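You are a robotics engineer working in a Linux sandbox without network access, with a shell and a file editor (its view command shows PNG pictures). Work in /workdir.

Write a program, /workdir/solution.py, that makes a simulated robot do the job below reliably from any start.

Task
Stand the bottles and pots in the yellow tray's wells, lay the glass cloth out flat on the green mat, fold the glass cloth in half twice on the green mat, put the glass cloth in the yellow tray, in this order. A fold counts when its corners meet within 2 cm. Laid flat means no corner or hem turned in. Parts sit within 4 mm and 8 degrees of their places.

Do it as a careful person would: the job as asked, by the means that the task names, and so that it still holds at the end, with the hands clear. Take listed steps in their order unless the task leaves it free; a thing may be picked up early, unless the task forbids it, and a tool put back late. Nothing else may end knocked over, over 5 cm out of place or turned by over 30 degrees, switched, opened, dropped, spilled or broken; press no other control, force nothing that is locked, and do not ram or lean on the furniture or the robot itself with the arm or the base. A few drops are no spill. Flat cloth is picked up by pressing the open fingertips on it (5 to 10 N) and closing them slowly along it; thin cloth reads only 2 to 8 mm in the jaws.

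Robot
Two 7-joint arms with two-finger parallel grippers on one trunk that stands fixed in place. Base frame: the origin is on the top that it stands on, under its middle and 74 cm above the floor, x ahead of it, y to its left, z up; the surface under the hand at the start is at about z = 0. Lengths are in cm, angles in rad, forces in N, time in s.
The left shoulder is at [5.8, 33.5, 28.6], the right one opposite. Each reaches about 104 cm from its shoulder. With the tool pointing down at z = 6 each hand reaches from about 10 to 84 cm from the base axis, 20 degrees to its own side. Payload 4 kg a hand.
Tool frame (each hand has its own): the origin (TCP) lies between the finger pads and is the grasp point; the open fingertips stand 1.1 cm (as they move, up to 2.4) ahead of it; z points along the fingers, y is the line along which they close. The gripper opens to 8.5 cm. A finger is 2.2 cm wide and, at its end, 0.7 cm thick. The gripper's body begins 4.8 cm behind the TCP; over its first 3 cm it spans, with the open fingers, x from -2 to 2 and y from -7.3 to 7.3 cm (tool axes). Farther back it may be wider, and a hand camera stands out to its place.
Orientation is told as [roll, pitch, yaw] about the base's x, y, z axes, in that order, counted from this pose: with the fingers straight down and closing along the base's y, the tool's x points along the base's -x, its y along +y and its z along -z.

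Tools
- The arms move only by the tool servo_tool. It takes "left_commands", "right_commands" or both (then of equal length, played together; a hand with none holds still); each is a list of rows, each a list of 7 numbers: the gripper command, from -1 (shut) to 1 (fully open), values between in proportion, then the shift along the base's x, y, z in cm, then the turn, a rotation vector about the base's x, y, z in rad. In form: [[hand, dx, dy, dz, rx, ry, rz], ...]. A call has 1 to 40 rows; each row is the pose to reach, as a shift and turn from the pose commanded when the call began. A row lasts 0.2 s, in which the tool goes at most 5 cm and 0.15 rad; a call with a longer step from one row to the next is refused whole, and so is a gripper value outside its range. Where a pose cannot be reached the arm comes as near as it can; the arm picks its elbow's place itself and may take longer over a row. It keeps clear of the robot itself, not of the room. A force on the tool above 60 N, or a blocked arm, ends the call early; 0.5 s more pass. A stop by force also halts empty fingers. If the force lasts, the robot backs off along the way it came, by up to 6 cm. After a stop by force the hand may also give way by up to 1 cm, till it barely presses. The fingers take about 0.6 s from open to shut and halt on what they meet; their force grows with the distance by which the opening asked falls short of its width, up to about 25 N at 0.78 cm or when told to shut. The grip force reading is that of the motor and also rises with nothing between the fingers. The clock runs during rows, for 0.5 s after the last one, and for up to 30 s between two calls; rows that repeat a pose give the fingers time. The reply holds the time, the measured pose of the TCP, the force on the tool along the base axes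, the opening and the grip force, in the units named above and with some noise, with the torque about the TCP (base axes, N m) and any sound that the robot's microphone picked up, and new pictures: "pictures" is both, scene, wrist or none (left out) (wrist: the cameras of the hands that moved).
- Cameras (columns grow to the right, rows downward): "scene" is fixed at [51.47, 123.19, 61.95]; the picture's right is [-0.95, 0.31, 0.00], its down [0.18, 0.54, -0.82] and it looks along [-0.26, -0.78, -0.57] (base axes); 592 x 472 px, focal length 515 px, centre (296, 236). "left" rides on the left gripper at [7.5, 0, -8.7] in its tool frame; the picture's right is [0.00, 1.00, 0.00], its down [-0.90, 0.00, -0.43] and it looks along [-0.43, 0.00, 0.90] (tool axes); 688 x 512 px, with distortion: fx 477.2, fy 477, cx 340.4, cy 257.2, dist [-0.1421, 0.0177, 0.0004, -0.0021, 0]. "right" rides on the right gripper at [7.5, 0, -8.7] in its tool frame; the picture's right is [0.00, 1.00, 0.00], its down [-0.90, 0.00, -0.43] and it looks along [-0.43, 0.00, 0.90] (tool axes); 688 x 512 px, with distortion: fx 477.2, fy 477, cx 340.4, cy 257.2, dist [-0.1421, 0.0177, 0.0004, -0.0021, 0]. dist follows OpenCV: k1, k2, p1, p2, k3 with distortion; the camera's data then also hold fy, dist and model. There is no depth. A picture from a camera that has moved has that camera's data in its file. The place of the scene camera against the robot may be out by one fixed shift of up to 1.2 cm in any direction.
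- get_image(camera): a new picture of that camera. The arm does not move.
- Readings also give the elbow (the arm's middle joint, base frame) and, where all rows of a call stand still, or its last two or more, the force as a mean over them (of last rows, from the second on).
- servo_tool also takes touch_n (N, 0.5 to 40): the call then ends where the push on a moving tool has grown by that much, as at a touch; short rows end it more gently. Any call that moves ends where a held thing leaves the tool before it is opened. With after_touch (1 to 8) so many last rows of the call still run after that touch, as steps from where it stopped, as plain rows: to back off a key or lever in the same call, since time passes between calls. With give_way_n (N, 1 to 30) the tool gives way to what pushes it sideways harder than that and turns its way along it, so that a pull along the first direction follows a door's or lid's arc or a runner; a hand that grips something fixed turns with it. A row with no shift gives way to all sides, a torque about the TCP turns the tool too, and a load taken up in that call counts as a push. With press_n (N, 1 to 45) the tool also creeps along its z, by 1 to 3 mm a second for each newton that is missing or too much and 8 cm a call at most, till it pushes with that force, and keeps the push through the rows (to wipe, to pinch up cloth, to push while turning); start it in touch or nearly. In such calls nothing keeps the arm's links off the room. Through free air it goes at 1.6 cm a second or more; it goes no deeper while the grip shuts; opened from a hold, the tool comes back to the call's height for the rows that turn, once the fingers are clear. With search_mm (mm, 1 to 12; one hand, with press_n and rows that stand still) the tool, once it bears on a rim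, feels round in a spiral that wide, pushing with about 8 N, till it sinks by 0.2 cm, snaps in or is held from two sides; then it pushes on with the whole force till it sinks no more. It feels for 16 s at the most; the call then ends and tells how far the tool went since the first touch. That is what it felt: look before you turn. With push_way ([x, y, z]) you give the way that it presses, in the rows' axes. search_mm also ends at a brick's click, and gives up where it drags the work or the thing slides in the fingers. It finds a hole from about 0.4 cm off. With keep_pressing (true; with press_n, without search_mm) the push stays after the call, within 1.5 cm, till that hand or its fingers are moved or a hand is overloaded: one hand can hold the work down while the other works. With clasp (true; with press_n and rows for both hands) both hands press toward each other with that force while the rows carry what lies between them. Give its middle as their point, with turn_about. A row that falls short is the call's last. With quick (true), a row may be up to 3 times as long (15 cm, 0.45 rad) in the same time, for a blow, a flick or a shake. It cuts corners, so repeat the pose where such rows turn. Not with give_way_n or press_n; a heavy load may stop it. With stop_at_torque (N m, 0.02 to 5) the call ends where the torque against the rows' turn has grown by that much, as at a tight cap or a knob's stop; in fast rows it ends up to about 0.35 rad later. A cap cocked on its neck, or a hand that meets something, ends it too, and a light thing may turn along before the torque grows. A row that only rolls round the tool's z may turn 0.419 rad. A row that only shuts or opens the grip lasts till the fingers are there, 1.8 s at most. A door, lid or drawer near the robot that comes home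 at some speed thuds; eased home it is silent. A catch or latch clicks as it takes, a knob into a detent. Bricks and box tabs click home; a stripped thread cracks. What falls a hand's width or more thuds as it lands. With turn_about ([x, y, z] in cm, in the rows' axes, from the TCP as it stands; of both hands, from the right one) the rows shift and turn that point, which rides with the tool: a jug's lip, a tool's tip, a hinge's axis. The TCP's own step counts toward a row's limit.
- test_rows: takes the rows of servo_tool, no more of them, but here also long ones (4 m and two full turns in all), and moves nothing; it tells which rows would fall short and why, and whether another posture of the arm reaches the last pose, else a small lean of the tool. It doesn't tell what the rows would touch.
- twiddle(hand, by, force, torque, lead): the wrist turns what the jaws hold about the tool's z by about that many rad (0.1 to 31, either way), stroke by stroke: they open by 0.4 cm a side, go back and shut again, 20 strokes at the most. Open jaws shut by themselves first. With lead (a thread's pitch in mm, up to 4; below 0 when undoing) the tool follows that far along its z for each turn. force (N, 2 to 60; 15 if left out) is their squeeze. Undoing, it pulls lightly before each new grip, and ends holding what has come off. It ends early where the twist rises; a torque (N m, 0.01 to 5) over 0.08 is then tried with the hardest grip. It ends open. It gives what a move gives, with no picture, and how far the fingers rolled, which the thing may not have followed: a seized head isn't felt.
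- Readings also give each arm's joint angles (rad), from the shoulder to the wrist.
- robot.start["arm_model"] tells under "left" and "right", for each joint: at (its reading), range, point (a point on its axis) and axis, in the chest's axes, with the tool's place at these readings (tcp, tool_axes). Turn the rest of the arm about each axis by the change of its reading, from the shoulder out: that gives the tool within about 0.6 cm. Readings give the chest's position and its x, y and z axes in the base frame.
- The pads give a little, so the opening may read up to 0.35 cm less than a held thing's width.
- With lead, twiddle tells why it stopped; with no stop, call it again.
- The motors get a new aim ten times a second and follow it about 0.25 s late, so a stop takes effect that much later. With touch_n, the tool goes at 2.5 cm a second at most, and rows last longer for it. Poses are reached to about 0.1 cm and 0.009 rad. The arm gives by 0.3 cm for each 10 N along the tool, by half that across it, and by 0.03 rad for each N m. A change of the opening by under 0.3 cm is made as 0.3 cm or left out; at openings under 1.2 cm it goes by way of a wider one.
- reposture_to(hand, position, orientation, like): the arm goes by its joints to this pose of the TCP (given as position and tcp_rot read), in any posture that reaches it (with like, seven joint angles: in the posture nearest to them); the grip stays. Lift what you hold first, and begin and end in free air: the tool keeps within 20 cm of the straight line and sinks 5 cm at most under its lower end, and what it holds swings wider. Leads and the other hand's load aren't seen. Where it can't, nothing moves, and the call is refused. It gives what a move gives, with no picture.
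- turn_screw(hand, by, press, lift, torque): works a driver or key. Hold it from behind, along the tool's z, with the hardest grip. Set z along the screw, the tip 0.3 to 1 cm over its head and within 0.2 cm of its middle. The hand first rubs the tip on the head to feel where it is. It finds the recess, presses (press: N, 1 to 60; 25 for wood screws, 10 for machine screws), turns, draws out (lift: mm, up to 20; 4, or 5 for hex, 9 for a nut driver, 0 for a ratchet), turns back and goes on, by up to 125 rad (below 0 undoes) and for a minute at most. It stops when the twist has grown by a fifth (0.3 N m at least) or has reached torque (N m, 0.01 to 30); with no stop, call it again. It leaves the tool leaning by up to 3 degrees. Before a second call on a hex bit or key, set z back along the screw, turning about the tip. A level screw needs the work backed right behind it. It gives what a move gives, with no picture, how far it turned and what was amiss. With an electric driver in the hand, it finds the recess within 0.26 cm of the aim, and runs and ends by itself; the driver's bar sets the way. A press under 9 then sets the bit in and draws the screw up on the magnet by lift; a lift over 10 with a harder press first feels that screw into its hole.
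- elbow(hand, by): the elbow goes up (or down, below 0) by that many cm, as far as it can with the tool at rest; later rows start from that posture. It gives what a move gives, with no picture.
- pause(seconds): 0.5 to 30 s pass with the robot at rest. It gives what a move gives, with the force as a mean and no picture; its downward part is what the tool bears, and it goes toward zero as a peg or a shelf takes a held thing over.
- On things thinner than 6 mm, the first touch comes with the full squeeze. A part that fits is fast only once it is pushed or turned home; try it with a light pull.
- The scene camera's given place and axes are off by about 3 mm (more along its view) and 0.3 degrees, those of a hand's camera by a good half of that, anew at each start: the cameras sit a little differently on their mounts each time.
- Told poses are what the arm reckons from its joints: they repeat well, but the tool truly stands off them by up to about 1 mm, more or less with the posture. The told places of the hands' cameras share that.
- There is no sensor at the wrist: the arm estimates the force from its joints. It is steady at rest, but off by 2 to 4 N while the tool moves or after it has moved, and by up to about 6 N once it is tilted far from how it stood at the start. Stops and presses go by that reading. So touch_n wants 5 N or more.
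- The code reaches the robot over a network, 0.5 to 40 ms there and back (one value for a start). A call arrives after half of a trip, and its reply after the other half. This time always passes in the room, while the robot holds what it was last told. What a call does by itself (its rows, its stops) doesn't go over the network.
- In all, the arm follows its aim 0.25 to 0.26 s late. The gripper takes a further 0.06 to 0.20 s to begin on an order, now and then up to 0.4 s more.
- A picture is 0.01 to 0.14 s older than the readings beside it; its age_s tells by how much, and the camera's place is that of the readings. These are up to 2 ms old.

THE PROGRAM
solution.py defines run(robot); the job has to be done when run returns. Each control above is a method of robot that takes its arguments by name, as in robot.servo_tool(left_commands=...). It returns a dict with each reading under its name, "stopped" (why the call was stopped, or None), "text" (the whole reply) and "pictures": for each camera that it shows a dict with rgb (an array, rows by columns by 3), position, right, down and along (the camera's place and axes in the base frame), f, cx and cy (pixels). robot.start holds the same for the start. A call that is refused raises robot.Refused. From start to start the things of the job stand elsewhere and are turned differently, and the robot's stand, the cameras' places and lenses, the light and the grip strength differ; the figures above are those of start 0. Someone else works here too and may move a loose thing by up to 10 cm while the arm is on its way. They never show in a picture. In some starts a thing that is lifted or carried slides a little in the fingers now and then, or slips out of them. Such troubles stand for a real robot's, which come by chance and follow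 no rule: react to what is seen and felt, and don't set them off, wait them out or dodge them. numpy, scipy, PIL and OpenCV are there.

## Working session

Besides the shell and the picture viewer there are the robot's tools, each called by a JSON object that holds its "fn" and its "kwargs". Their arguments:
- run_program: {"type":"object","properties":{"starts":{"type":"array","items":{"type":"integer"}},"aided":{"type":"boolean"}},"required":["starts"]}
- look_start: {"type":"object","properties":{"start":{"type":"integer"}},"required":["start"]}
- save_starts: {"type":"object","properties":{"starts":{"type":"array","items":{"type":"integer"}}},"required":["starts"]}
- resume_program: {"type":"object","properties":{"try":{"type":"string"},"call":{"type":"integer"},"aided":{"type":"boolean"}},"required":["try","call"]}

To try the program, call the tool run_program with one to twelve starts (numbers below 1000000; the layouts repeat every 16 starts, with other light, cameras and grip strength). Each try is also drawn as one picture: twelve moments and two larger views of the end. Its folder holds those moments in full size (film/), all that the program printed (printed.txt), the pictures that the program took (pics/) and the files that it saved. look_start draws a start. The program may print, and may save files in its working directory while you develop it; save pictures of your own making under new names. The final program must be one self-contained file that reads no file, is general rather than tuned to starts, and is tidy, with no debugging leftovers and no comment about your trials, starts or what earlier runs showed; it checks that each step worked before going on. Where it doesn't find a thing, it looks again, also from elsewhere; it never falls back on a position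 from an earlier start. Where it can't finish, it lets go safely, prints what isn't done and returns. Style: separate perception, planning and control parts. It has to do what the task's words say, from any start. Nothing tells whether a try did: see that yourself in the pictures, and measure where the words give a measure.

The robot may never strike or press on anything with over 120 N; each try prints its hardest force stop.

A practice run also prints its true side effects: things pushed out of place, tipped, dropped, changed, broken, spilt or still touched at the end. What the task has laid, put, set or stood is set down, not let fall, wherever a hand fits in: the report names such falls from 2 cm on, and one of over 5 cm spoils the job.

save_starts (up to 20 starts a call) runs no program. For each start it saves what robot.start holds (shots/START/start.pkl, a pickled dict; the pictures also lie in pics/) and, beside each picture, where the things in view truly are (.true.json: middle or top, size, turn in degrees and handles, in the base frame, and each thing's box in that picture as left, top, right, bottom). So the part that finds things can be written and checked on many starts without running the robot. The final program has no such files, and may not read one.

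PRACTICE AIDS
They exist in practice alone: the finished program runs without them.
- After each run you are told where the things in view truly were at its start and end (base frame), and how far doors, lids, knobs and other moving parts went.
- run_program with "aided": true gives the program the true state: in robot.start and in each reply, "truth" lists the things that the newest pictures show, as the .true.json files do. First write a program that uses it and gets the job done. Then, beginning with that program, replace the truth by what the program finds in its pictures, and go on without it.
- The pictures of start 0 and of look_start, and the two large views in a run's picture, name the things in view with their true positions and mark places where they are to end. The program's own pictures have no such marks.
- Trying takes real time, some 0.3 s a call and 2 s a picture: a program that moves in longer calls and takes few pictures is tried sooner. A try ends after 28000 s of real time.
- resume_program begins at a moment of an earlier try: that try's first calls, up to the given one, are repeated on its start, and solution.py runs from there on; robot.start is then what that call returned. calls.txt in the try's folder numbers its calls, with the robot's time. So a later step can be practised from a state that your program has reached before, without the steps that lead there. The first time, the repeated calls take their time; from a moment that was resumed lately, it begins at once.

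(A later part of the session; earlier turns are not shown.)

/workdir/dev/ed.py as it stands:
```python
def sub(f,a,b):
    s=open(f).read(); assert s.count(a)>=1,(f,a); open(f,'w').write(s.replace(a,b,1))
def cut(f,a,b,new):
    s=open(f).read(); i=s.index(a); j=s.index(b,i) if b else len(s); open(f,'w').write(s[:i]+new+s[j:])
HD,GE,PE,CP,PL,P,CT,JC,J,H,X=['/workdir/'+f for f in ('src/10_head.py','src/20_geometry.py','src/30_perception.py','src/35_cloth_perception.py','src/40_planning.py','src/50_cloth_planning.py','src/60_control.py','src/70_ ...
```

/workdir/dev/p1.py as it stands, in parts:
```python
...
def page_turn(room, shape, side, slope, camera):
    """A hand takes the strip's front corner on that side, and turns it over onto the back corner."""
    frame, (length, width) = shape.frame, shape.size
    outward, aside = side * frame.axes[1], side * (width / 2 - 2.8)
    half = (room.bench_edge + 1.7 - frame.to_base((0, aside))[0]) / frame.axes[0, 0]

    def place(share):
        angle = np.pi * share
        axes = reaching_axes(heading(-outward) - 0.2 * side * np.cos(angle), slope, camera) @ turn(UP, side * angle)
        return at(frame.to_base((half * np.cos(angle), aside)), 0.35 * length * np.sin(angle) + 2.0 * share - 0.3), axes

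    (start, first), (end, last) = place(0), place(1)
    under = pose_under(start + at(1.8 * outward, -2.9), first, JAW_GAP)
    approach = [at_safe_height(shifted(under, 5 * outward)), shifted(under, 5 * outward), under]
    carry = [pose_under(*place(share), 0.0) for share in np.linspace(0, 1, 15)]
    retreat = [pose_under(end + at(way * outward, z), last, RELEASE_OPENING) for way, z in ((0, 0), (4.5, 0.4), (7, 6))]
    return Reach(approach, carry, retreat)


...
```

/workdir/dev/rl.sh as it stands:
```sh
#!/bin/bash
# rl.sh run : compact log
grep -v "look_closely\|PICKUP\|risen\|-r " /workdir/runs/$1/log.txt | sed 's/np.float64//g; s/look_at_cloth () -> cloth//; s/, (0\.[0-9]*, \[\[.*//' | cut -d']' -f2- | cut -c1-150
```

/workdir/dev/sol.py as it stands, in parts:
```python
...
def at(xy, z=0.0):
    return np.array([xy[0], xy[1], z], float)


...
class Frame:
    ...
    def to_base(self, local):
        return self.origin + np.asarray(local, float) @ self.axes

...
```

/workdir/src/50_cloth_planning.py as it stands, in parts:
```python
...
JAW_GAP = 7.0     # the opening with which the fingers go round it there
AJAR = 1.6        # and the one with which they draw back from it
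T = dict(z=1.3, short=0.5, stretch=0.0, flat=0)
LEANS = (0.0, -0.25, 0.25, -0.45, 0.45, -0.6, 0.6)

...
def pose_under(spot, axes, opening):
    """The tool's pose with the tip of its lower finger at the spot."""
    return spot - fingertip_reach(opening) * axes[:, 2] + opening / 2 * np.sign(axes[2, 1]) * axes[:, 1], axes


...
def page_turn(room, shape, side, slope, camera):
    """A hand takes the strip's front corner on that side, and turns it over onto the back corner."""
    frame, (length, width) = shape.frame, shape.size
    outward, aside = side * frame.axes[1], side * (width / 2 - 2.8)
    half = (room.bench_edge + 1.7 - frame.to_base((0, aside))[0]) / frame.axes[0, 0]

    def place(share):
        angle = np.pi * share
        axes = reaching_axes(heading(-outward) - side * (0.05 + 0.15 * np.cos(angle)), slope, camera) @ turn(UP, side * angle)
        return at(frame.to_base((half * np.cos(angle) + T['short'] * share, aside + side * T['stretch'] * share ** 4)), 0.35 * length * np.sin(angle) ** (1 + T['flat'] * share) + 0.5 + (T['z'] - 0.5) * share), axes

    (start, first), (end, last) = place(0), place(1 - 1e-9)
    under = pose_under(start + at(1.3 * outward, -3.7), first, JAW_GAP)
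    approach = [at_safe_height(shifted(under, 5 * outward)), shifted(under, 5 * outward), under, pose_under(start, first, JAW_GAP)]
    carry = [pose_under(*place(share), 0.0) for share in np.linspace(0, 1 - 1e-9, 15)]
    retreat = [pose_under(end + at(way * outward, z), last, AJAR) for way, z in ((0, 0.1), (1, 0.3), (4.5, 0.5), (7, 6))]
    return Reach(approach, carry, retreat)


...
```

{"fn": "resume_program", "kwargs": {"try": "039_start2", "call": 251, "aided": true}}

```text
start 2: the program ran to its end; ended at 640 s after 65 calls; force stops 0; side effects: none; picture: runs/049_start2/film.png
truly, at the start (base frame, cm): resin bottle middle [13.8, 9.3, 4.1], turned -88.0 degrees; hardener bottle middle [3.1, 69.5, 3.3], turned -111.0 degrees; pigment pot middle [7.8, 8.1, 2.1], turned -157.0 degrees; gel coat pot middle [1.6, 77.3, 2.4], turned -120.0 degrees; glass cloth middle [27.0, 3.9, 1.7], its own corners [[19.3, 1.9, 2.7], [23.3, 13.7, 0.3], [24.7, 9.7, 1.8], [35.5, -8.6, 0.1]], 29% lying open; green mat top [23.5, 43.0, 0.3], turned -90.0 degrees; yellow tray top [32.1, 77.5, 0.4], turned -90.0 degrees; shackle pack middle [28.5, -15.0, 0.8], turned 5.0 degrees; brown mailer right inner wall middle [32.0, -26.6, 0.2], turned to 0.0 degrees (shut 90.0, open 0.0); yellow tray middle [28.5, 77.5, 1.2], turned 90.0 degrees; brown mailer right wall top middle [32.0, -30.0, 0.2], turned to 0.0 degrees (shut 90.0, open 0.0)
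truly, at the end (base frame, cm): resin bottle middle [18.1, 69.5, 4.5], turned 15.0 degrees; hardener bottle middle [18.1, 74.5, 3.7], turned -126.0 degrees; pigment pot middle [18.1, 79.0, 2.5], turned 22.0 degrees; gel coat pot middle [18.1, 84.8, 2.8], turned -135.0 degrees; glass cloth middle [26.2, 34.8, 0.7], its own corners [[19.4, 27.0, 1.4], [19.4, 26.9, 0.4], [19.0, 27.0, 0.4], [19.1, 27.3, 1.3]], 25% lying open; green mat top [23.5, 43.0, 0.3], turned -90.0 degrees; yellow tray top [32.5, 77.4, 0.4], turned -90.0 degrees; brown mailer front wall middle [40.5, -46.0, 0.2], turned to 0.0 degrees (shut 90.0, open 0.0); brown mailer middle [32.0, -46.0, 0.2], turned 90.0 degrees; brown mailer right front ear middle [40.4, -34.6, 0.2], turned to -0.0 degrees (shut 90.0, open 0.0); brown mailer left front ear middle [40.4, -57.4, 0.2], turned to -0.0 degrees (shut 90.0, open 0.0); brown mailer right outer wall middle [32.0, -33.5, 0.2], turned to -0.0 degrees (shut 90.0, open 0.0); brown mailer back wall middle [23.4, -46.0, 0.2], turned to -0.0 degrees (shut 90.0, open 0.0); brown mailer left outer wall middle [32.0, -58.5, 0.2], turned to -0.0 degrees (shut 90.0, open 0.0); brown mailer right wall top middle [32.0, -30.0, 0.2], turned to 0.0 degrees (shut 90.0, open 0.0); brown mailer right back ear middle [23.6, -34.6, 0.2], turned to 0.0 degrees (shut 90.0, open 0.0)
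truly, parts that move: brown mailer right inner wall turns from 90 (shut) to 0 (open) degrees: 0 at the start, 0 to 0 on the way, 0 at the end; brown mailer right wall top turns from 90 (shut) to 0 (open) degrees: 0 at the start, 0 to 0 on the way, 0 at the end; brown mailer front wall turns from 90 (shut) to 0 (open) degrees: 0 at the start, 0 to 0 on the way, 0 at the end; brown mailer right front ear turns from 90 (shut) to 0 (open) degrees: -0 at the start, -0 to -0 on the way, -0 at the end; brown mailer left front ear turns from 90 (shut) to 0 (open) degrees: -0 at the start, -0 to -0 on the way, -0 at the end; brown mailer right outer wall turns from 90 (shut) to 0 (open) degrees: -0 at the start, -0 to -0 on the way, -0 at the end; brown mailer back wall turns from 90 (shut) to 0 (open) degrees: -0 at the start, -0 to -0 on the way, -0 at the end; brown mailer left outer wall turns from 90 (shut) to 0 (open) degrees: -0 at the start, -0 to -0 on the way, -0 at the end
```

{"fn": "resume_program", "kwargs": {"try": "039_start2", "call": 251, "aided": true}}

```text
start 2: the program ran to its end; ended at 641 s after 65 calls; force stops 0; side effects: none; picture: runs/050_start2/film.png
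truly, at the start (base frame, cm): resin bottle middle [13.8, 9.3, 4.1], turned -88.0 degrees; hardener bottle middle [3.1, 69.5, 3.3], turned -111.0 degrees; pigment pot middle [7.8, 8.1, 2.1], turned -157.0 degrees; gel coat pot middle [1.6, 77.3, 2.4], turned -120.0 degrees; glass cloth middle [27.0, 3.9, 1.7], its own corners [[19.3, 1.9, 2.7], [23.3, 13.7, 0.3], [24.7, 9.7, 1.8], [35.5, -8.6, 0.1]], 29% lying open; green mat top [23.5, 43.0, 0.3], turned -90.0 degrees; yellow tray top [32.1, 77.5, 0.4], turned -90.0 degrees; shackle pack middle [28.5, -15.0, 0.8], turned 5.0 degrees; brown mailer right inner wall middle [32.0, -26.6, 0.2], turned to 0.0 degrees (shut 90.0, open 0.0); yellow tray middle [28.5, 77.5, 1.2], turned 90.0 degrees; brown mailer right wall top middle [32.0, -30.0, 0.2], turned to 0.0 degrees (shut 90.0, open 0.0)
truly, at the end (base frame, cm): resin bottle middle [18.1, 69.5, 4.5], turned 15.0 degrees; hardener bottle middle [18.1, 74.5, 3.7], turned -126.0 degrees; pigment pot middle [18.1, 79.0, 2.5], turned 22.0 degrees; gel coat pot middle [18.1, 84.8, 2.8], turned -135.0 degrees; glass cloth middle [26.2, 34.6, 0.7], its own corners [[19.7, 26.7, 1.5], [19.2, 26.7, 0.4], [18.9, 26.9, 0.4], [19.4, 26.8, 1.6]], 26% lying open; green mat top [23.5, 43.0, 0.3], turned -90.0 degrees; yellow tray top [32.5, 77.4, 0.4], turned -90.0 degrees; brown mailer front wall middle [40.5, -46.0, 0.2], turned to 0.0 degrees (shut 90.0, open 0.0); brown mailer middle [32.0, -46.0, 0.2], turned 90.0 degrees; brown mailer right front ear middle [40.4, -34.6, 0.2], turned to -0.0 degrees (shut 90.0, open 0.0); brown mailer left front ear middle [40.4, -57.4, 0.2], turned to -0.0 degrees (shut 90.0, open 0.0); brown mailer right outer wall middle [32.0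, -33.5, 0.2], turned to -0.0 degrees (shut 90.0, open 0.0); brown mailer back wall middle [23.4, -46.0, 0.2], turned to -0.0 degrees (shut 90.0, open 0.0); brown mailer left outer wall middle [32.0, -58.5, 0.2], turned to -0.0 degrees (shut 90.0, open 0.0); brown mailer right wall top middle [32.0, -30.0, 0.2], turned to 0.0 degrees (shut 90.0, open 0.0); brown mailer right back ear middle [23.6, -34.6, 0.2], turned to 0.0 degrees (shut 90.0, open 0.0)
truly, parts that move: brown mailer right inner wall turns from 90 (shut) to 0 (open) degrees: 0 at the start, 0 to 0 on the way, 0 at the end; brown mailer right wall top turns from 90 (shut) to 0 (open) degrees: 0 at the start, 0 to 0 on the way, 0 at the end; brown mailer front wall turns from 90 (shut) to 0 (open) degrees: 0 at the start, 0 to 0 on the way, 0 at the end; brown mailer right front ear turns from 90 (shut) to 0 (open) degrees: -0 at the start, -0 to -0 on the way, -0 at the end; brown mailer left front ear turns from 90 (shut) to 0 (open) degrees: -0 at the start, -0 to -0 on the way, -0 at the end; brown mailer right outer wall turns from 90 (shut) to 0 (open) degrees: -0 at the start, -0 to -0 on the way, -0 at the end; brown mailer back wall turns from 90 (shut) to 0 (open) degrees: -0 at the start, -0 to -0 on the way, -0 at the end; brown mailer left outer wall turns from 90 (shut) to 0 (open) degrees: -0 at the start, -0 to -0 on the way, -0 at the end
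```

{"fn": "resume_program", "kwargs": {"try": "039_start2", "call": 251, "aided": true}}

```text
start 2: the program ran to its end; ended at 644 s after 65 calls; force stops 0; side effects: none; picture: runs/051_start2/film.png
truly, at the start (base frame, cm): resin bottle middle [13.8, 9.3, 4.1], turned -88.0 degrees; hardener bottle middle [3.1, 69.5, 3.3], turned -111.0 degrees; pigment pot middle [7.8, 8.1, 2.1], turned -157.0 degrees; gel coat pot middle [1.6, 77.3, 2.4], turned -120.0 degrees; glass cloth middle [27.0, 3.9, 1.7], its own corners [[19.3, 1.9, 2.7], [23.3, 13.7, 0.3], [24.7, 9.7, 1.8], [35.5, -8.6, 0.1]], 29% lying open; green mat top [23.5, 43.0, 0.3], turned -90.0 degrees; yellow tray top [32.1, 77.5, 0.4], turned -90.0 degrees; shackle pack middle [28.5, -15.0, 0.8], turned 5.0 degrees; brown mailer right inner wall middle [32.0, -26.6, 0.2], turned to 0.0 degrees (shut 90.0, open 0.0); yellow tray middle [28.5, 77.5, 1.2], turned 90.0 degrees; brown mailer right wall top middle [32.0, -30.0, 0.2], turned to 0.0 degrees (shut 90.0, open 0.0)
truly, at the end (base frame, cm): resin bottle middle [18.1, 69.5, 4.5], turned 15.0 degrees; hardener bottle middle [18.1, 74.5, 3.7], turned -126.0 degrees; pigment pot middle [18.1, 79.0, 2.5], turned 22.0 degrees; gel coat pot middle [18.1, 84.8, 2.8], turned -135.0 degrees; glass cloth middle [26.1, 35.3, 0.7], its own corners [[18.6, 28.4, 1.0], [19.4, 27.1, 0.4], [19.1, 27.2, 0.4], [18.5, 28.6, 1.2]], 26% lying open; green mat top [23.5, 43.0, 0.3], turned -90.0 degrees; yellow tray top [32.5, 77.4, 0.4], turned -90.0 degrees; brown mailer front wall middle [40.5, -46.0, 0.2], turned to 0.0 degrees (shut 90.0, open 0.0); brown mailer middle [32.0, -46.0, 0.2], turned 90.0 degrees; brown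 mailer right front ear middle [40.4, -34.6, 0.2], turned to -0.0 degrees (shut 90.0, open 0.0); brown mailer left front ear middle [40.4, -57.4, 0.2], turned to -0.0 degrees (shut 90.0, open 0.0); brown mailer right outer wall middle [32.0, -33.5, 0.2], turned to -0.0 degrees (shut 90.0, open 0.0); brown mailer back wall middle [23.4, -46.0, 0.2], turned to -0.0 degrees (shut 90.0, open 0.0); brown mailer left outer wall middle [32.0, -58.5, 0.2], turned to -0.0 degrees (shut 90.0, open 0.0); brown mailer right wall top middle [32.0, -30.0, 0.2], turned to 0.0 degrees (shut 90.0, open 0.0); brown mailer right back ear middle [23.6, -34.6, 0.2], turned to 0.0 degrees (shut 90.0, open 0.0)
truly, parts that move: brown mailer right inner wall turns from 90 (shut) to 0 (open) degrees: 0 at the start, 0 to 0 on the way, 0 at the end; brown mailer right wall top turns from 90 (shut) to 0 (open) degrees: 0 at the start, 0 to 0 on the way, 0 at the end; brown mailer front wall turns from 90 (shut) to 0 (open) degrees: 0 at the start, 0 to 0 on the way, 0 at the end; brown mailer right front ear turns from 90 (shut) to 0 (open) degrees: -0 at the start, -0 to -0 on the way, -0 at the end; brown mailer left front ear turns from 90 (shut) to 0 (open) degrees: -0 at the start, -0 to -0 on the way, -0 at the end; brown mailer right outer wall turns from 90 (shut) to 0 (open) degrees: -0 at the start, -0 to -0 on the way, -0 at the end; brown mailer back wall turns from 90 (shut) to 0 (open) degrees: -0 at the start, -0 to -0 on the way, -0 at the end; brown mailer left outer wall turns from 90 (shut) to 0 (open) degrees: -0 at the start, -0 to -0 on the way, -0 at the end
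```

```bash
cd /workdir/dev; for r in 049 050 051; do ./rl.sh ${r}_start2 | grep "GAPS\|SNAP\|TROU\|Err\| \. "; done; for s in 0 3 4 5 6 10 11 15; do ls ../runs/039_start$s >/dev/null 2>&1 && echo -n "$s "; done; ls ../runs | grep 039
```

```text
 GAPS {'z': 1.3, 'short': 0.5, 'stretch': 0.0, 'flat': 0} 1.6
   . servo_tool stopped in row 3 (left hand): the held thing left the tool; the commanded pose is now the measu stopped in row 3 (left hand): the held
 SNAP v10 before0-l 7.05 gap 31.4 (50.3,28.6,2.1) (19.5,27.7,1.5) (19.0,27.3,0.4) (50.0,28.5,1.9)
 SNAP v12 after0-l 0.21 gap 31.1 (50.0,28.2,2.2) (19.5,27.7,1.5) (19.0,27.3,0.4) (49.8,28.5,1.9)
 SNAP v14 before2-l 0.21 gap 2.7 (20.2,27.5,2.9) (19.5,27.2,0.4) (19.1,27.3,0.4) (19.8,28.0,2.7)
 SNAP v16 after2-l 1.56 gap 2.8 (19.9,27.3,3.0) (19.4,26.9,0.4) (19.0,27.0,0.4) (19.5,27.7,3.1)
 SNAP v19 end 8.51 gap 1.1 (19.4,27.0,1.4) (19.4,26.9,0.4) (19.0,27.0,0.4) (19.1,27.3,1.3)
 GAPS {'z': 1.3, 'short': 0.5, 'stretch': 0.35, 'flat': 0.8} 1.6
 SNAP v10 before0-l 7.05 gap 31.5 (50.3,28.5,2.1) (19.5,27.6,1.5) (18.9,27.2,0.4) (50.0,28.5,1.8)
 SNAP v12 after0-l 0.21 gap 31.2 (50.0,28.2,2.2) (19.5,27.6,1.5) (18.9,27.2,0.4) (49.8,28.5,1.9)
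 SNAP v14 before2-l 0.21 gap 2.9 (20.3,27.4,2.9) (19.3,27.0,0.4) (18.9,27.2,0.4) (19.8,27.7,2.8)
 SNAP v16 after2-l 1.63 gap 2.5 (20.0,26.9,2.5) (19.2,26.6,0.4) (18.9,26.8,0.3) (19.7,27.1,2.6)
 SNAP v19 end 8.51 gap 1.4 (19.7,26.7,1.5) (19.2,26.7,0.4) (18.9,26.9,0.4) (19.4,26.8,1.6)
 GAPS {'z': 1.1, 'short': 0.5, 'stretch': 0.35, 'flat': 0} 1.25
 SNAP v10 before0-l 7.05 gap 31.3 (50.1,28.5,2.2) (19.4,27.7,1.5) (18.9,27.3,0.4) (49.9,28.4,1.9)
 SNAP v12 after0-l 0.21 gap 30.8 (49.6,28.1,2.2) (19.4,27.7,1.5) (18.9,27.3,0.4) (49.5,28.4,1.9)
 SNAP v14 before1-l 0.25 gap 2.9 (20.4,27.3,3.0) (19.5,27.1,0.4) (19.1,27.2,0.4) (19.9,27.8,2.7)
 SNAP v16 after1-l 1.20 gap 2.2 (18.7,28.4,1.3) (19.6,26.9,0.4) (19.3,27.0,0.3) (18.6,28.6,1.4)
 SNAP v19 end 8.51 gap 1.9 (18.6,28.4,1.0) (19.4,27.1,0.4) (19.1,27.2,0.4) (18.5,28.6,1.2)
0 3 4 5 6 10 11 039_start0
039_start1
039_start10
039_start11
039_start2
039_start3
039_start4
039_start5
039_start6
039_start7
039_start8
039_start9
```

```bash
cd /workdir/dev; cat > p6.py <<'EOF'
from ed import *
cut(P,'''        return at(frame.to_base((half * np.cos(angle) + T''','''    approach = [at_safe''','''        # The turned half spreads a little as it settles, so it is let go just short of its place.
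        local = half * np.cos(angle) + 0.7 * share, aside + 0.35 * side * share ** 4
        return at(frame.to_base(local), 0.35 * length * abs(np.sin(angle)) ** (1 + share / 2) + 0.5 + 0.8 * share), axes

    (start, first), (end, last) = place(0), place(1)
    under = pose_under(start + at(1.3 * outward, -4.0), first, JAW_GAP)
''')
sub(P,"np.linspace(0, 1 - 1e-9, 15)","np.linspace(0, 1, 15)")
sub(P,"T = dict(z=1.3, short=0.5, stretch=0.0, flat=0)\n","")
EOF
python3 p6.py; cat lg.py; python3 lg.py '039_start[0345]' -t | cut -c1-230
```

```text
"""lg.py pattern: compact log"""
import sys,glob,re
for run in sorted(glob.glob('/workdir/runs/'+sys.argv[1]),key=lambda r:(r.split('start')[0],int(r.split('start')[-1]))):
    out=[];on=False
    for l in open(run+'/log.txt'):
        b=l.split('] ',1)[-1].strip()
        if 'BEGUN' in l: on=True; out.append('|begun %s|'%l[1:l.index(']')].strip()); continue
        if b.startswith('look_at_cloth') and '->' in b:
            m=re.search(r"'v(\d+)', (\d+), (\d+)",b); t=re.search(r"\((\d[\d.]*|None), \[\[",b); s=re.search(r"\), \[\s*([\d.]+)\s+([\d.]+)\s*\], ([\d.]+), \[?([^\])]*)\]?\)",b)
            out.append('\n  v%s A%s c%s'%m.groups()+(' %.1fx%.1f m%.1f b'%tuple(map(float,s.groups()[:3]))+'/'.join('%.1f'%float(x) for x in s.group(4).split()) if s and float(s.group(3))<2.5 else '')+(' '+t.group(1) if t and '-t' in sys.argv else ''))
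        elif b.startswith('PICKUP'): w=b.split(); out.append(w[1] if w[2]=='True' else '(%s)'%w[1][0])
        elif b.startswith('PERFORM'): out.append(''.join(h[0] for h in ('left','right') if "'"+h+"'" in b))
        elif b.startswith('IRON'): out.append('iron-'+b[7]+re.sub(r'\s+',' ',b.split("'")[3]))
        elif b.startswith('PINCH'): out.append(b[6:].replace(' ',''))
        elif b.startswith('folds_seen') and '-> None' not in b:
            g=re.search(r'-> (\d) gaps \[([^\]]*)\]',b); n=int(g.group(1)); v=[float(x) for x in g.group(2).split()]
            out.append('F%d'%n+('<%s>'%','.join('%.1f'%x for x in (v[:2] if n==1 else v[-1:])) if n else ''))
        elif b.startswith('TROUBLE'): out.append('!'+b[8:60].replace('; looking again',''))
        elif b.startswith('. '):
            if on or 'force on the tool' not in b: out.append('STOP(%s)'%re.sub(r'servo_tool|stopped in row \d+|None|the ','',b[2:110]).strip()[:60])
        elif b.startswith('REFUSED'): out.append('REF')
        elif b.startswith(('FLAT','NOTE')) or not l.startswith('['): out.append(re.sub(r'\s+',' ',b)[:150])
    print(run.split('/')[-1],' '.join(out), l[:l.index(']')+1] if l.startswith('[') else '')
039_start0 !the resin bottle is no longer where it stood; lookin |begun 129 248/310| NOTE queue 9 NOTE edge False 
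  v28 A265 c0 0.27 tip l [0.84] 
  v30 A336 c0 0.36 ends lr [0.24,0.49] 
  v33 A417 c2 0.42 (h) hem lr [0.53,0.53] 
  v36 A557 c1 0.57 (h) hem lr [0.53,0.66] 
  v39 A632 c2 0.64 (h) (h) hem lr REF !the right arm found no way 
  v40 A633 c2 0.64 (h) (h) hem lr REF !the right arm found no way 
  v41 A634 c2 0.64 (h) (h) hem lr [0.21,1.01] 
  v44 A616 c2 0.62 tip r [0.17] STOP(right hand out of reach, approached as far as arm can: row 2) STOP(right hand out of reach, approached as far as arm can: row 3) STOP(right hand out of reach, approached as far as arm can: row 
  v46 A365 c1 0.37 (p) ends lr [0.28,0.21] 
  v49 A463 c0 0.46 (e) (e) (e) tip l [0.24] 
  v51 A362 c0 0.36 ends lr [0.49,0.49] STOP((left hand): held thing left tool; commanded pose is now mea) 
  v54 A406 c1 0.41 ends lr [0.28,0.32] 
  v57 A344 c0 0.36 tip r [0.53] 
  v59 A328 c0 0.33 ends lr [0.53,0.73] 
  v62 A343 c0 0.36 ends lr [0.56,0.59] NOTE not done: spreading, folding and stowing the cloth [442 986/1854]
039_start3 |begun 117 229/311| NOTE queue 7 NOTE edge True 
  v26 A290 c1 20.9x14.8 m2.3 b3.1/1.5/3.3/1.4 0.29 (p) tip l [0.22] 
  v28 A478 c1 0.5 (h) hem lr [0.11,0.37] !the cloth slid out of the fingers 
  v31 A477 c1 0.5 (h) hem lr [0.15,0.18] STOP((right hand): held thing left tool; commanded pose is now me) 
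  v34 A317 c0 0.33 ends lr [0.44,0.37] 
  v37 A367 c1 0.37 tip l [0.85] 
  v39 A308 c0 0.31 ends lr [0.3,0.41] 
  v42 A276 c0 0.29 ends lr REF !the right arm found no way 
  v43 A274 c0 0.29 (e) ends lr REF !the right arm found no way 
  v44 A274 c0 0.29 tip l [0.33] 
  v46 A516 c2 0.53 hem lr [0.33,0.22] 
  v49 A929 c1 30.8x30.8 m2.3 b3.1/0.5/0.4/1.2 0.92 F0 (h) (h) (h) hem lr [0.15,0.22] 
  v52 A917 c2 29.8x31.1 m1.5 b1.8/-0.3/1.2/1.2 0.91 (h) hem lr [0.15,0.18] 
  v55 A964 c3 31.1x31.2 m1.2 b1.0/0.8/0.7/1.6 0.95 F0 (h) (h) (h) (h) (h) hem lr [0.18,0.3] 
  v58 A980 c2 31.4x31.6 m1.6 b0.3/1.1/0.5/1.9 0.97 F0 iron-l[39.56 26.95] 
  v60 A984 c3 31.6x31.5 m1.5 b0.4/0.7/0.6/1.9 0.98 F0 (h) (h) (h) (h) hem lr [0.0,0.22] !the cloth is not in the fingers NOTE not done: spreading, folding and stowing the cloth [416 944/1671]
039_start4 |begun 113 230/318| NOTE queue 10 NOTE edge True 
  v25 A408 c1 0.41 tip l [0.76] 
  v27 A341 c0 0.35 (e) ends lr [0.52,0.12] 
  v30 A390 c1 0.41 ends lr [0.2,0.52] 
  v33 A364 c0 0.38 tip l [0.2] 
  v35 A498 c0 0.5 (e) (e) ends lr !the cloth is no longer where it lay 
  v37 A495 c1 0.5 (e) ends lr !the cloth is no longer where it lay 
  v39 A494 c1 0.5 ends lr !the cloth is no longer where it lay 
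  v41 A495 c1 0.5 tip r !the cloth is no longer where it lay 
  v43 A494 c1 0.5 (e) ends lr !the cloth is no longer where it lay 
  v45 A494 c1 0.5 (e) ends lr !the cloth is no longer where it lay 
  v47 A495 c1 0.5 ends lr !the cloth is no longer where it lay 
  v49 A495 c1 0.5 tip r !the cloth is no longer where it lay 
  v51 A495 c1 0.5 (e) ends lr !the cloth is no longer where it lay 
  v53 A494 c1 0.5 (e) ends lr !the cloth is no longer where it lay 
  v55 A495 c1 0.5 ends lr !the cloth is no longer where it lay NOTE not done: spreading, folding and stowing the cloth [373 755/1059]
039_start5 |begun 109 192/259| NOTE queue 0 NOTE edge False 
  v24 A279 c1 0.28 (p) (p) tip l [0.19] 
  v26 A704 c2 0.72 hem lr [0.0,0.29] !the cloth is not in the fingers 
  v29 A750 c2 0.76 hem lr [0.0,0.26] !the cloth is not in the fingers 
  v32 A774 c1 0.79 (h) hem lr [0.19,0.29] 
  v35 A604 c1 0.64 (p) (e) (e) (e) tip l [0.19] 
  v38 A652 c2 0.66 (p) (p) (p) ends lr [0.29,0.19] 
  v41 A738 c2 0.74 tip r [0.19] 
  v43 A674 c0 0.68 ends lr !the cloth is no longer where it lay 
  v45 A675 c0 0.68 ends lr !the cloth is no longer where it lay 
  v47 A676 c0 0.68 ends lr !the cloth is no longer where it lay 
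  v49 A676 c0 0.68 tip l [0.19] 
  v51 A672 c1 0.68 (p) (p) ends lr [0.26,0.19] 
  v54 A655 c2 0.67 hem lr [0.16,0.35] 
  v57 A917 c3 0.92 (h) (h) (h) (h) hem lr [0.26,0.38] STOP((left hand): held thing left tool; commanded pose is now mea) 
  v60 A850 c3 0.86 (h) (h) (h) (h) (h) hem lr [0.26,0.16] !the cloth slid out of the fingers NOTE not done: spreading, folding and stowing the cloth [413 906/1516]
```

```bash
cd /workdir; wc -l src/*; ls dev; cat src/10_head* src/20_geometry*
```

```text
    72 src/10_head.py
   127 src/20_geometry.py
   319 src/30_perception.py
   110 src/35_cloth_perception.py
   315 src/40_planning.py
   405 src/50_cloth_planning.py
   159 src/60_control.py
   262 src/70_job_containers.py
   216 src/80_job_cloth.py
    32 src/90_run.py
  2017 total
base0.py
build.sh
cloth0.py
cs.py
e1.py
e10.py
e11.py
e12.py
e13.py
e2.py
e3.py
e4.py
e5.py
e6.py
e7.py
e8.py
e9.py
ed.py
ev_cal.py
ev_mount.py
ev_stand.py
fake.py
fe.py
fl.py
fl.sh
harness.py
kin0.py
lg.py
mont.py
p1.py
p2.py
p3.py
p4.py
p5.py
p6.py
pc.py
pp.py
pv.py
queue_q
rl.sh
show.py
snaps.py
sol.py
sv.py
t_all1.py
t_bottles.py
t_full.py
t_lay1.py
t_pin1.py
t_pin2.py
t_var.py
util.py
view0.py
x0.py
x1.py
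x10.py
x11.py
x12.py
x13.py
x14.py
x15.py
x16.py
x17.py
x2.py
x3.py
x4.py
x5.py
x6.py
x7.py
x8.py
x9.py
xlib.py
"""Packs the hull repair kit.

The bottles and pots go into the yellow tray's wells; the glass cloth is spread on the green mat,
folded in half twice and laid in the tray.

Parts: the kit's measures, geometry, perception, planning, control, and the job that joins them.
Lengths are in cm, angles in rad, places in the robot's base frame. A pose is (position, axes).
"""
from collections import namedtuple
from dataclasses import dataclass
from itertools import product

import cv2
import numpy as np
from scipy.ndimage import gaussian_filter1d
from scipy.optimize import least_squares
from scipy.spatial.distance import cdist
from scipy.spatial.transform import Rotation

# ======================================================================================
# The kit and the hands
# ======================================================================================

HANDS = ('left', 'right')
OPEN = 8.5
FINGER_HALF_WIDTH = 1.1
FINGER_END = 0.7
CAMERA_MOUNT = np.array([7.5, 0.0, -8.7])
CAMERA_PITCH = np.arctan2(0.43, 0.903)

MAT_SIDE = 41.6
MAT_TOP = 0.3
CLOTH_SIDE = 31.2
FOLDED_SIZES = ((31.5, 31.5), (15.8, 31.7), (16.0, 16.0))   # of the outline, by the number of folds

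# The instruction board leans back behind the mat.
BOARD_WIDTH, BOARD_HEIGHT, BOARD_SLOPE = 42.0, 26.5, 0.94

# The tray's own x runs from its wells toward its recess.
TRAY_SIZE = np.array([28.8, 21.6])
TRAY_TOP = 2.4
TRAY_FLOOR = 0.4
RECESS_AT = np.array([3.6, 0.0])
RECESS_SIDE = 19.6


@dataclass(frozen=True)
class Container:
    name: str
    radius: float        # of the body
    shoulder: float      # height at which the body ends
    cap_radius: float
    height: float
    grip_height: float   # where the pads take it
    grip_width: float
    hue: tuple           # log(red / green) and log(blue / green) of the body, less those of white
    well_at: tuple       # in the tray's own frame
    well_radius: float


CONTAINERS = (
    Container('resin bottle', 2.1, 6.0, 1.3, 8.2, 4.4, 4.2, (0.74, -1.13), (-10.8, -7.9), 2.25),
    Container('hardener bottle', 1.3, 4.8, 0.9, 6.5, 3.6, 2.6, (1.38, -0.32), (-10.8, -3.0), 1.45),
    Container('pigment pot', 1.6, 3.1, 1.7, 4.1, 3.6, 3.4, (0.52, 0.8), (-10.8, 1.5), 1.75),
    Container('gel coat pot', 2.5, 3.6, 2.6, 4.7, 3.9, 5.2, (-0.45, 0.68), (-10.8, 7.3), 2.65),
)


class Trouble(Exception):
    """A step did not work out; the caller looks again and tries anew."""


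# ======================================================================================
# Geometry
# ======================================================================================

X, Y, UP = np.eye(3)
FINGERS_DOWN = np.diag([-1.0, 1.0, -1.0])
SQUARE = np.array([(-0.5, -0.5), (0.5, -0.5), (0.5, 0.5), (-0.5, 0.5)])


def norm(v):
    return np.linalg.norm(v, axis=-1)


def unit(v):
    v = np.asarray(v, float)
    return v / (np.linalg.norm(v) + 1e-12)


def wrap(angle):
    return (angle + np.pi) % (2 * np.pi) - np.pi


def heading(v):
    return np.arctan2(v[1], v[0])


def direction(angle):
    return np.array([np.cos(angle), np.sin(angle)])


def left_of(v):
    return np.array([-v[1], v[0]])


def cross2(a, b):
    return a[..., 0] * b[..., 1] - a[..., 1] * b[..., 0]


def at(xy, z=0.0):
    return np.array([xy[0], xy[1], z], float)


def turn(axis, angle):
    return Rotation.from_rotvec(unit(axis) * angle).as_matrix()


def turn_between(start, end):
    return Rotation.from_matrix(end @ start.T).as_rotvec()


def blend(start, end, share):
    """The pose that share of the way from one pose to another."""
    return start[0] + share * (end[0] - start[0]), Rotation.from_rotvec(share * turn_between(start[1], end[1])).as_matrix() @ start[1]


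def nearest_rotation(matrix):
    u, _, vt = np.linalg.svd(matrix)
    return u @ vt


def hand_axes(yaw, lean=0.0):
    """Fingers down, closing across the heading yaw. The camera is on the side opposite to that
    heading; a positive lean swings the fingertips toward the camera's side."""
    return turn(UP, yaw) @ turn(Y, lean) @ FINGERS_DOWN


def reaching_axes(way, slope, side):
    """Fingers that point along the heading way and down by the slope, one above the other. The camera
    is to their left (side 1) or right (side -1)."""
    along, aside = at(np.cos(slope) * direction(way), -np.sin(slope)), side * at(left_of(direction(way)))
    return np.column_stack([aside, np.cross(along, aside), along])


def fingertip_reach(opening):
    """How far the fingertips stand ahead of the TCP."""
    return 2.4 - 1.3 * (max(opening - 0.9, 0.0) / 7.6) ** 2


def camera_over(xy, height, yaw, slant):
    """The tool's pose from which its camera sees xy in mid picture, slant away from the vertical."""
    axes = hand_axes(yaw, CAMERA_PITCH - slant)
    eye = at(xy - direction(yaw) * height * np.tan(slant), height)
    return eye - axes @ CAMERA_MOUNT, axes


@dataclass
class Frame:
    """A place and a heading on the bench."""
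    origin: np.ndarray
    yaw: float

    @property
    def axes(self):
        return np.array([direction(self.yaw), left_of(direction(self.yaw))])

    def to_base(self, local):
        return self.origin + np.asarray(local, float) @ self.axes

    def to_local(self, xy):
        return (np.asarray(xy, float)[..., :2] - self.origin) @ self.axes.T


def box_distance(local, half):
    """Signed distance from a box with the given half sizes."""
    d = np.abs(local) - half
    return norm(np.maximum(d, 0)) + np.minimum(d.max(-1), 0)


def segment_distance(points, a, b):
    a, b = np.asarray(a, float), np.asarray(b, float)
    t = np.clip((points - a) @ (b - a) / ((b - a) @ (b - a) + 1e-12), 0, 1)
    return norm(points - a - t[..., None] * (b - a))


def fit_line(points):
    """A point on the best line, its direction from first to last point, and the worst misfit."""
    centre = points.mean(0)
    along = np.linalg.svd(points - centre, full_matrices=False)[2][0]
    if along @ (points[-1] - points[0]) < 0:
        along = -along
    return centre, along, np.abs(cross2(points - centre, along)).max()


def lines_meet(p, d, q, e):
    return p + d * cross2(q - p, e) / (cross2(d, e) + 1e-9)
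```

```bash
cd /workdir; cat src/35_cloth_perception*
```

```text
Tip = namedtuple('Tip', 'xy inward angle square hems')
Rectangle = namedtuple('Rectangle', 'frame size corners misfit blunt')


class Cloth:
    """The cloth's outline from above, anticlockwise, with its tips. A square tip is a true corner;
    its hems are the two straight edges that leave it, as (direction, length)."""

    STEP = 0.2

    def __init__(self, border, free):
        lengths = np.r_[0, np.cumsum(norm(np.diff(border, axis=0, append=border[:1])))]
        where = np.searchsorted(lengths, np.arange(0, lengths[-1], self.STEP / 4), 'right') - 1
        points, self.sure = gaussian_filter1d(border[where], 3, axis=0, mode='wrap')[::4], free[where[::4]]
        if cross2(points, np.roll(points, -1, 0)).sum() < 0:
            points, self.sure = points[::-1], self.sure[::-1]
        wedges = cross2(points, np.roll(points, -1, 0))
        self.points, self.area = points, wedges.sum() / 2
        self.centre = wedges @ (points + np.roll(points, -1, 0)) / (6 * self.area)
        ahead, behind = (np.roll(points, round(k / self.STEP), 0) - points for k in (-2.5, 2.5))
        angles = np.arctan2(cross2(ahead, behind), (ahead * behind).sum(1)) % (2 * np.pi)
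        self.tips = [self.tip_at(i) for i in np.flatnonzero(angles < 2.45)
                     if angles[i] <= angles[self.stretch(i, -2, 2)].min() and self.sure[self.stretch(i, -2.5, 2.5)].all()]
        self.corners = [tip for tip in self.tips if tip.square]

    def stretch(self, i, start, end):
        step = 1 if end > start else -1
        return (i + np.arange(round(start / self.STEP), round(end / self.STEP) + step, step)) % len(self.points)

    def tip_at(self, i):
        (p, d, bent_ahead), (q, e, bent_behind) = (fit_line(self.points[self.stretch(i, 0.6 * s, 4.5 * s)]) for s in (1, -1))
        apex, angle = lines_meet(p, d, q, e), np.arctan2(cross2(d, e), d @ e) % (2 * np.pi)
        blunt = norm(self.points[self.stretch(i, -1, 1)] - apex).min()
        square = abs(angle - np.pi / 2) < 0.22 and blunt < 0.55 and max(bent_ahead, bent_behind) < 0.22
        hems = []
        for s, along in ((1, d), (-1, e)):
            edge = self.points[self.stretch(i, s, s * CLOTH_SIDE)] - apex
            astray = np.r_[np.abs(cross2(edge, along)) > 0.4 + 0.08 * np.abs(edge @ along), True]
            hems.append((along, 1 + self.STEP * np.argmax(astray)))
        return Tip(apex if square else self.points[i], unit(d + e), angle, square, hems)

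    def as_rectangle(self, bench_edge):
        """The rectangle that fits the outline best: its frame, its sizes, and the outline's distance from it
        at worst and at each corner. Where it stands a little over the bench's edge, it has its usual depth."""
        points = self.points[self.sure]
        centre, size, degrees = cv2.minAreaRect(self.points.astype(np.float32))
        quarters = round(degrees / 90)
        size = np.roll(size, quarters)
        cut_off = np.mean(self.points[:, 0] > bench_edge - 0.9) > 0.05
        depth = next((depth for depth in FOLDED_SIZES[1] if cut_off and -1 < depth - size[0] < 7), size[0])

        def misfit(v):
            return np.r_[box_distance(Frame(v[:2], v[2]).to_local(points), v[3:] / 2), cut_off * 3 * (v[3] - depth)]

        guess = [centre[0] + (depth - size[0]) / 2, centre[1], np.radians(degrees - 90 * quarters), depth, size[1]]
        fit = least_squares(misfit, guess, loss='soft_l1', f_scale=0.2)
        frame, size = Frame(fit.x[:2], fit.x[2]), fit.x[3:]
        corners = frame.to_base(size * SQUARE)
        blunt = [self.distance(np.minimum(corner, [bench_edge - 0.3, np.inf])) for corner in corners]
        return Rectangle(frame, size, corners, np.abs(fit.fun[:-1]).max(), np.array(blunt))

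    def nearest(self, xy):
        return self.points[np.argmin(norm(self.points - xy))]

    def facing(self, way, least):
        """The clearly seen points at which the outline faces that way."""
        along = np.roll(self.points, -3, 0) - np.roll(self.points, 3, 0)
        return self.points[self.sure & (cross2(way, along) > least * norm(along))]

    def locate(self, edge, within):
        """Where this outline has an edge that was seen before, or None."""
        found = [tip.xy for tip in self.tips if edge.is_tip and norm(tip.xy - edge.xy) < within and tip.inward @ edge.inward > 0.7] \
            or [xy for xy in self.facing(-edge.inward, 0.3) if norm(xy - edge.xy) < within]
        return min(found, key=lambda xy: norm(xy - edge.xy), default=None)

    def lies_like(self, earlier):
        """Whether the clearly seen part of this outline keeps to an earlier one."""
        return self.sure.sum() < 20 or np.median([abs(earlier.distance(xy)) for xy in self.points[self.sure][::3]]) < 0.8

    def distance(self, xy):
        """Below zero inside the outline."""
        return -cv2.pointPolygonTest(self.points.astype(np.float32), (float(xy[0]), float(xy[1])), True)


def cloth_patch(colour, seen, grid):
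    """The largest pale patch, with the blue stripe that crosses it."""
    redder, bluer, brighter = np.moveaxis(colour, -1, 0)
    pale = seen & (redder > 0.16) & (redder < 0.5) & (woodiness(colour) < 0.45) & (brighter > -0.7)
    core = largest_patch(cv2.morphologyEx(pale.astype(np.uint8), cv2.MORPH_OPEN, grid.disc(0.6)))
    if not core.any():
        return core
    light = np.median(brighter[core > 0])
    stripe = seen & (bluer > 0.22) & (redder <= 0.2) & (brighter > light - 0.45)
    broad = cv2.morphologyEx(pale.astype(np.uint8), cv2.MORPH_OPEN, grid.disc(0.4))
    stripe &= cv2.morphologyEx(broad, cv2.MORPH_CLOSE, grid.disc(0.8)) > 0
    body = largest_patch(cv2.morphologyEx(broad | stripe, cv2.MORPH_CLOSE, grid.disc(0.3)))
    fringe = (cv2.dilate(body.astype(np.uint8), grid.disc(0.6)) > 0) & pale & (brighter > light - 0.35)
    return largest_patch(cv2.morphologyEx((body | fringe).astype(np.uint8), cv2.MORPH_OPEN, grid.disc(0.1))) > 0


def find_cloth(view, cloth_ground, centre, reach=45.0):
    """The cloth as the picture shows it on the part of the bench where it can lie, or None."""
    grid = Grid.around(centre, reach, 0.1)
    colour, seen = view.top_map(grid, MAT_TOP + 0.1)
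    seen &= cloth_ground(grid.xy)
    patch = cloth_patch(colour, seen, grid)
    if patch.sum() * grid.step ** 2 < min(60, 0.1 * reach ** 2):
        return None
    return Cloth(*border_of(patch, seen, grid))
```

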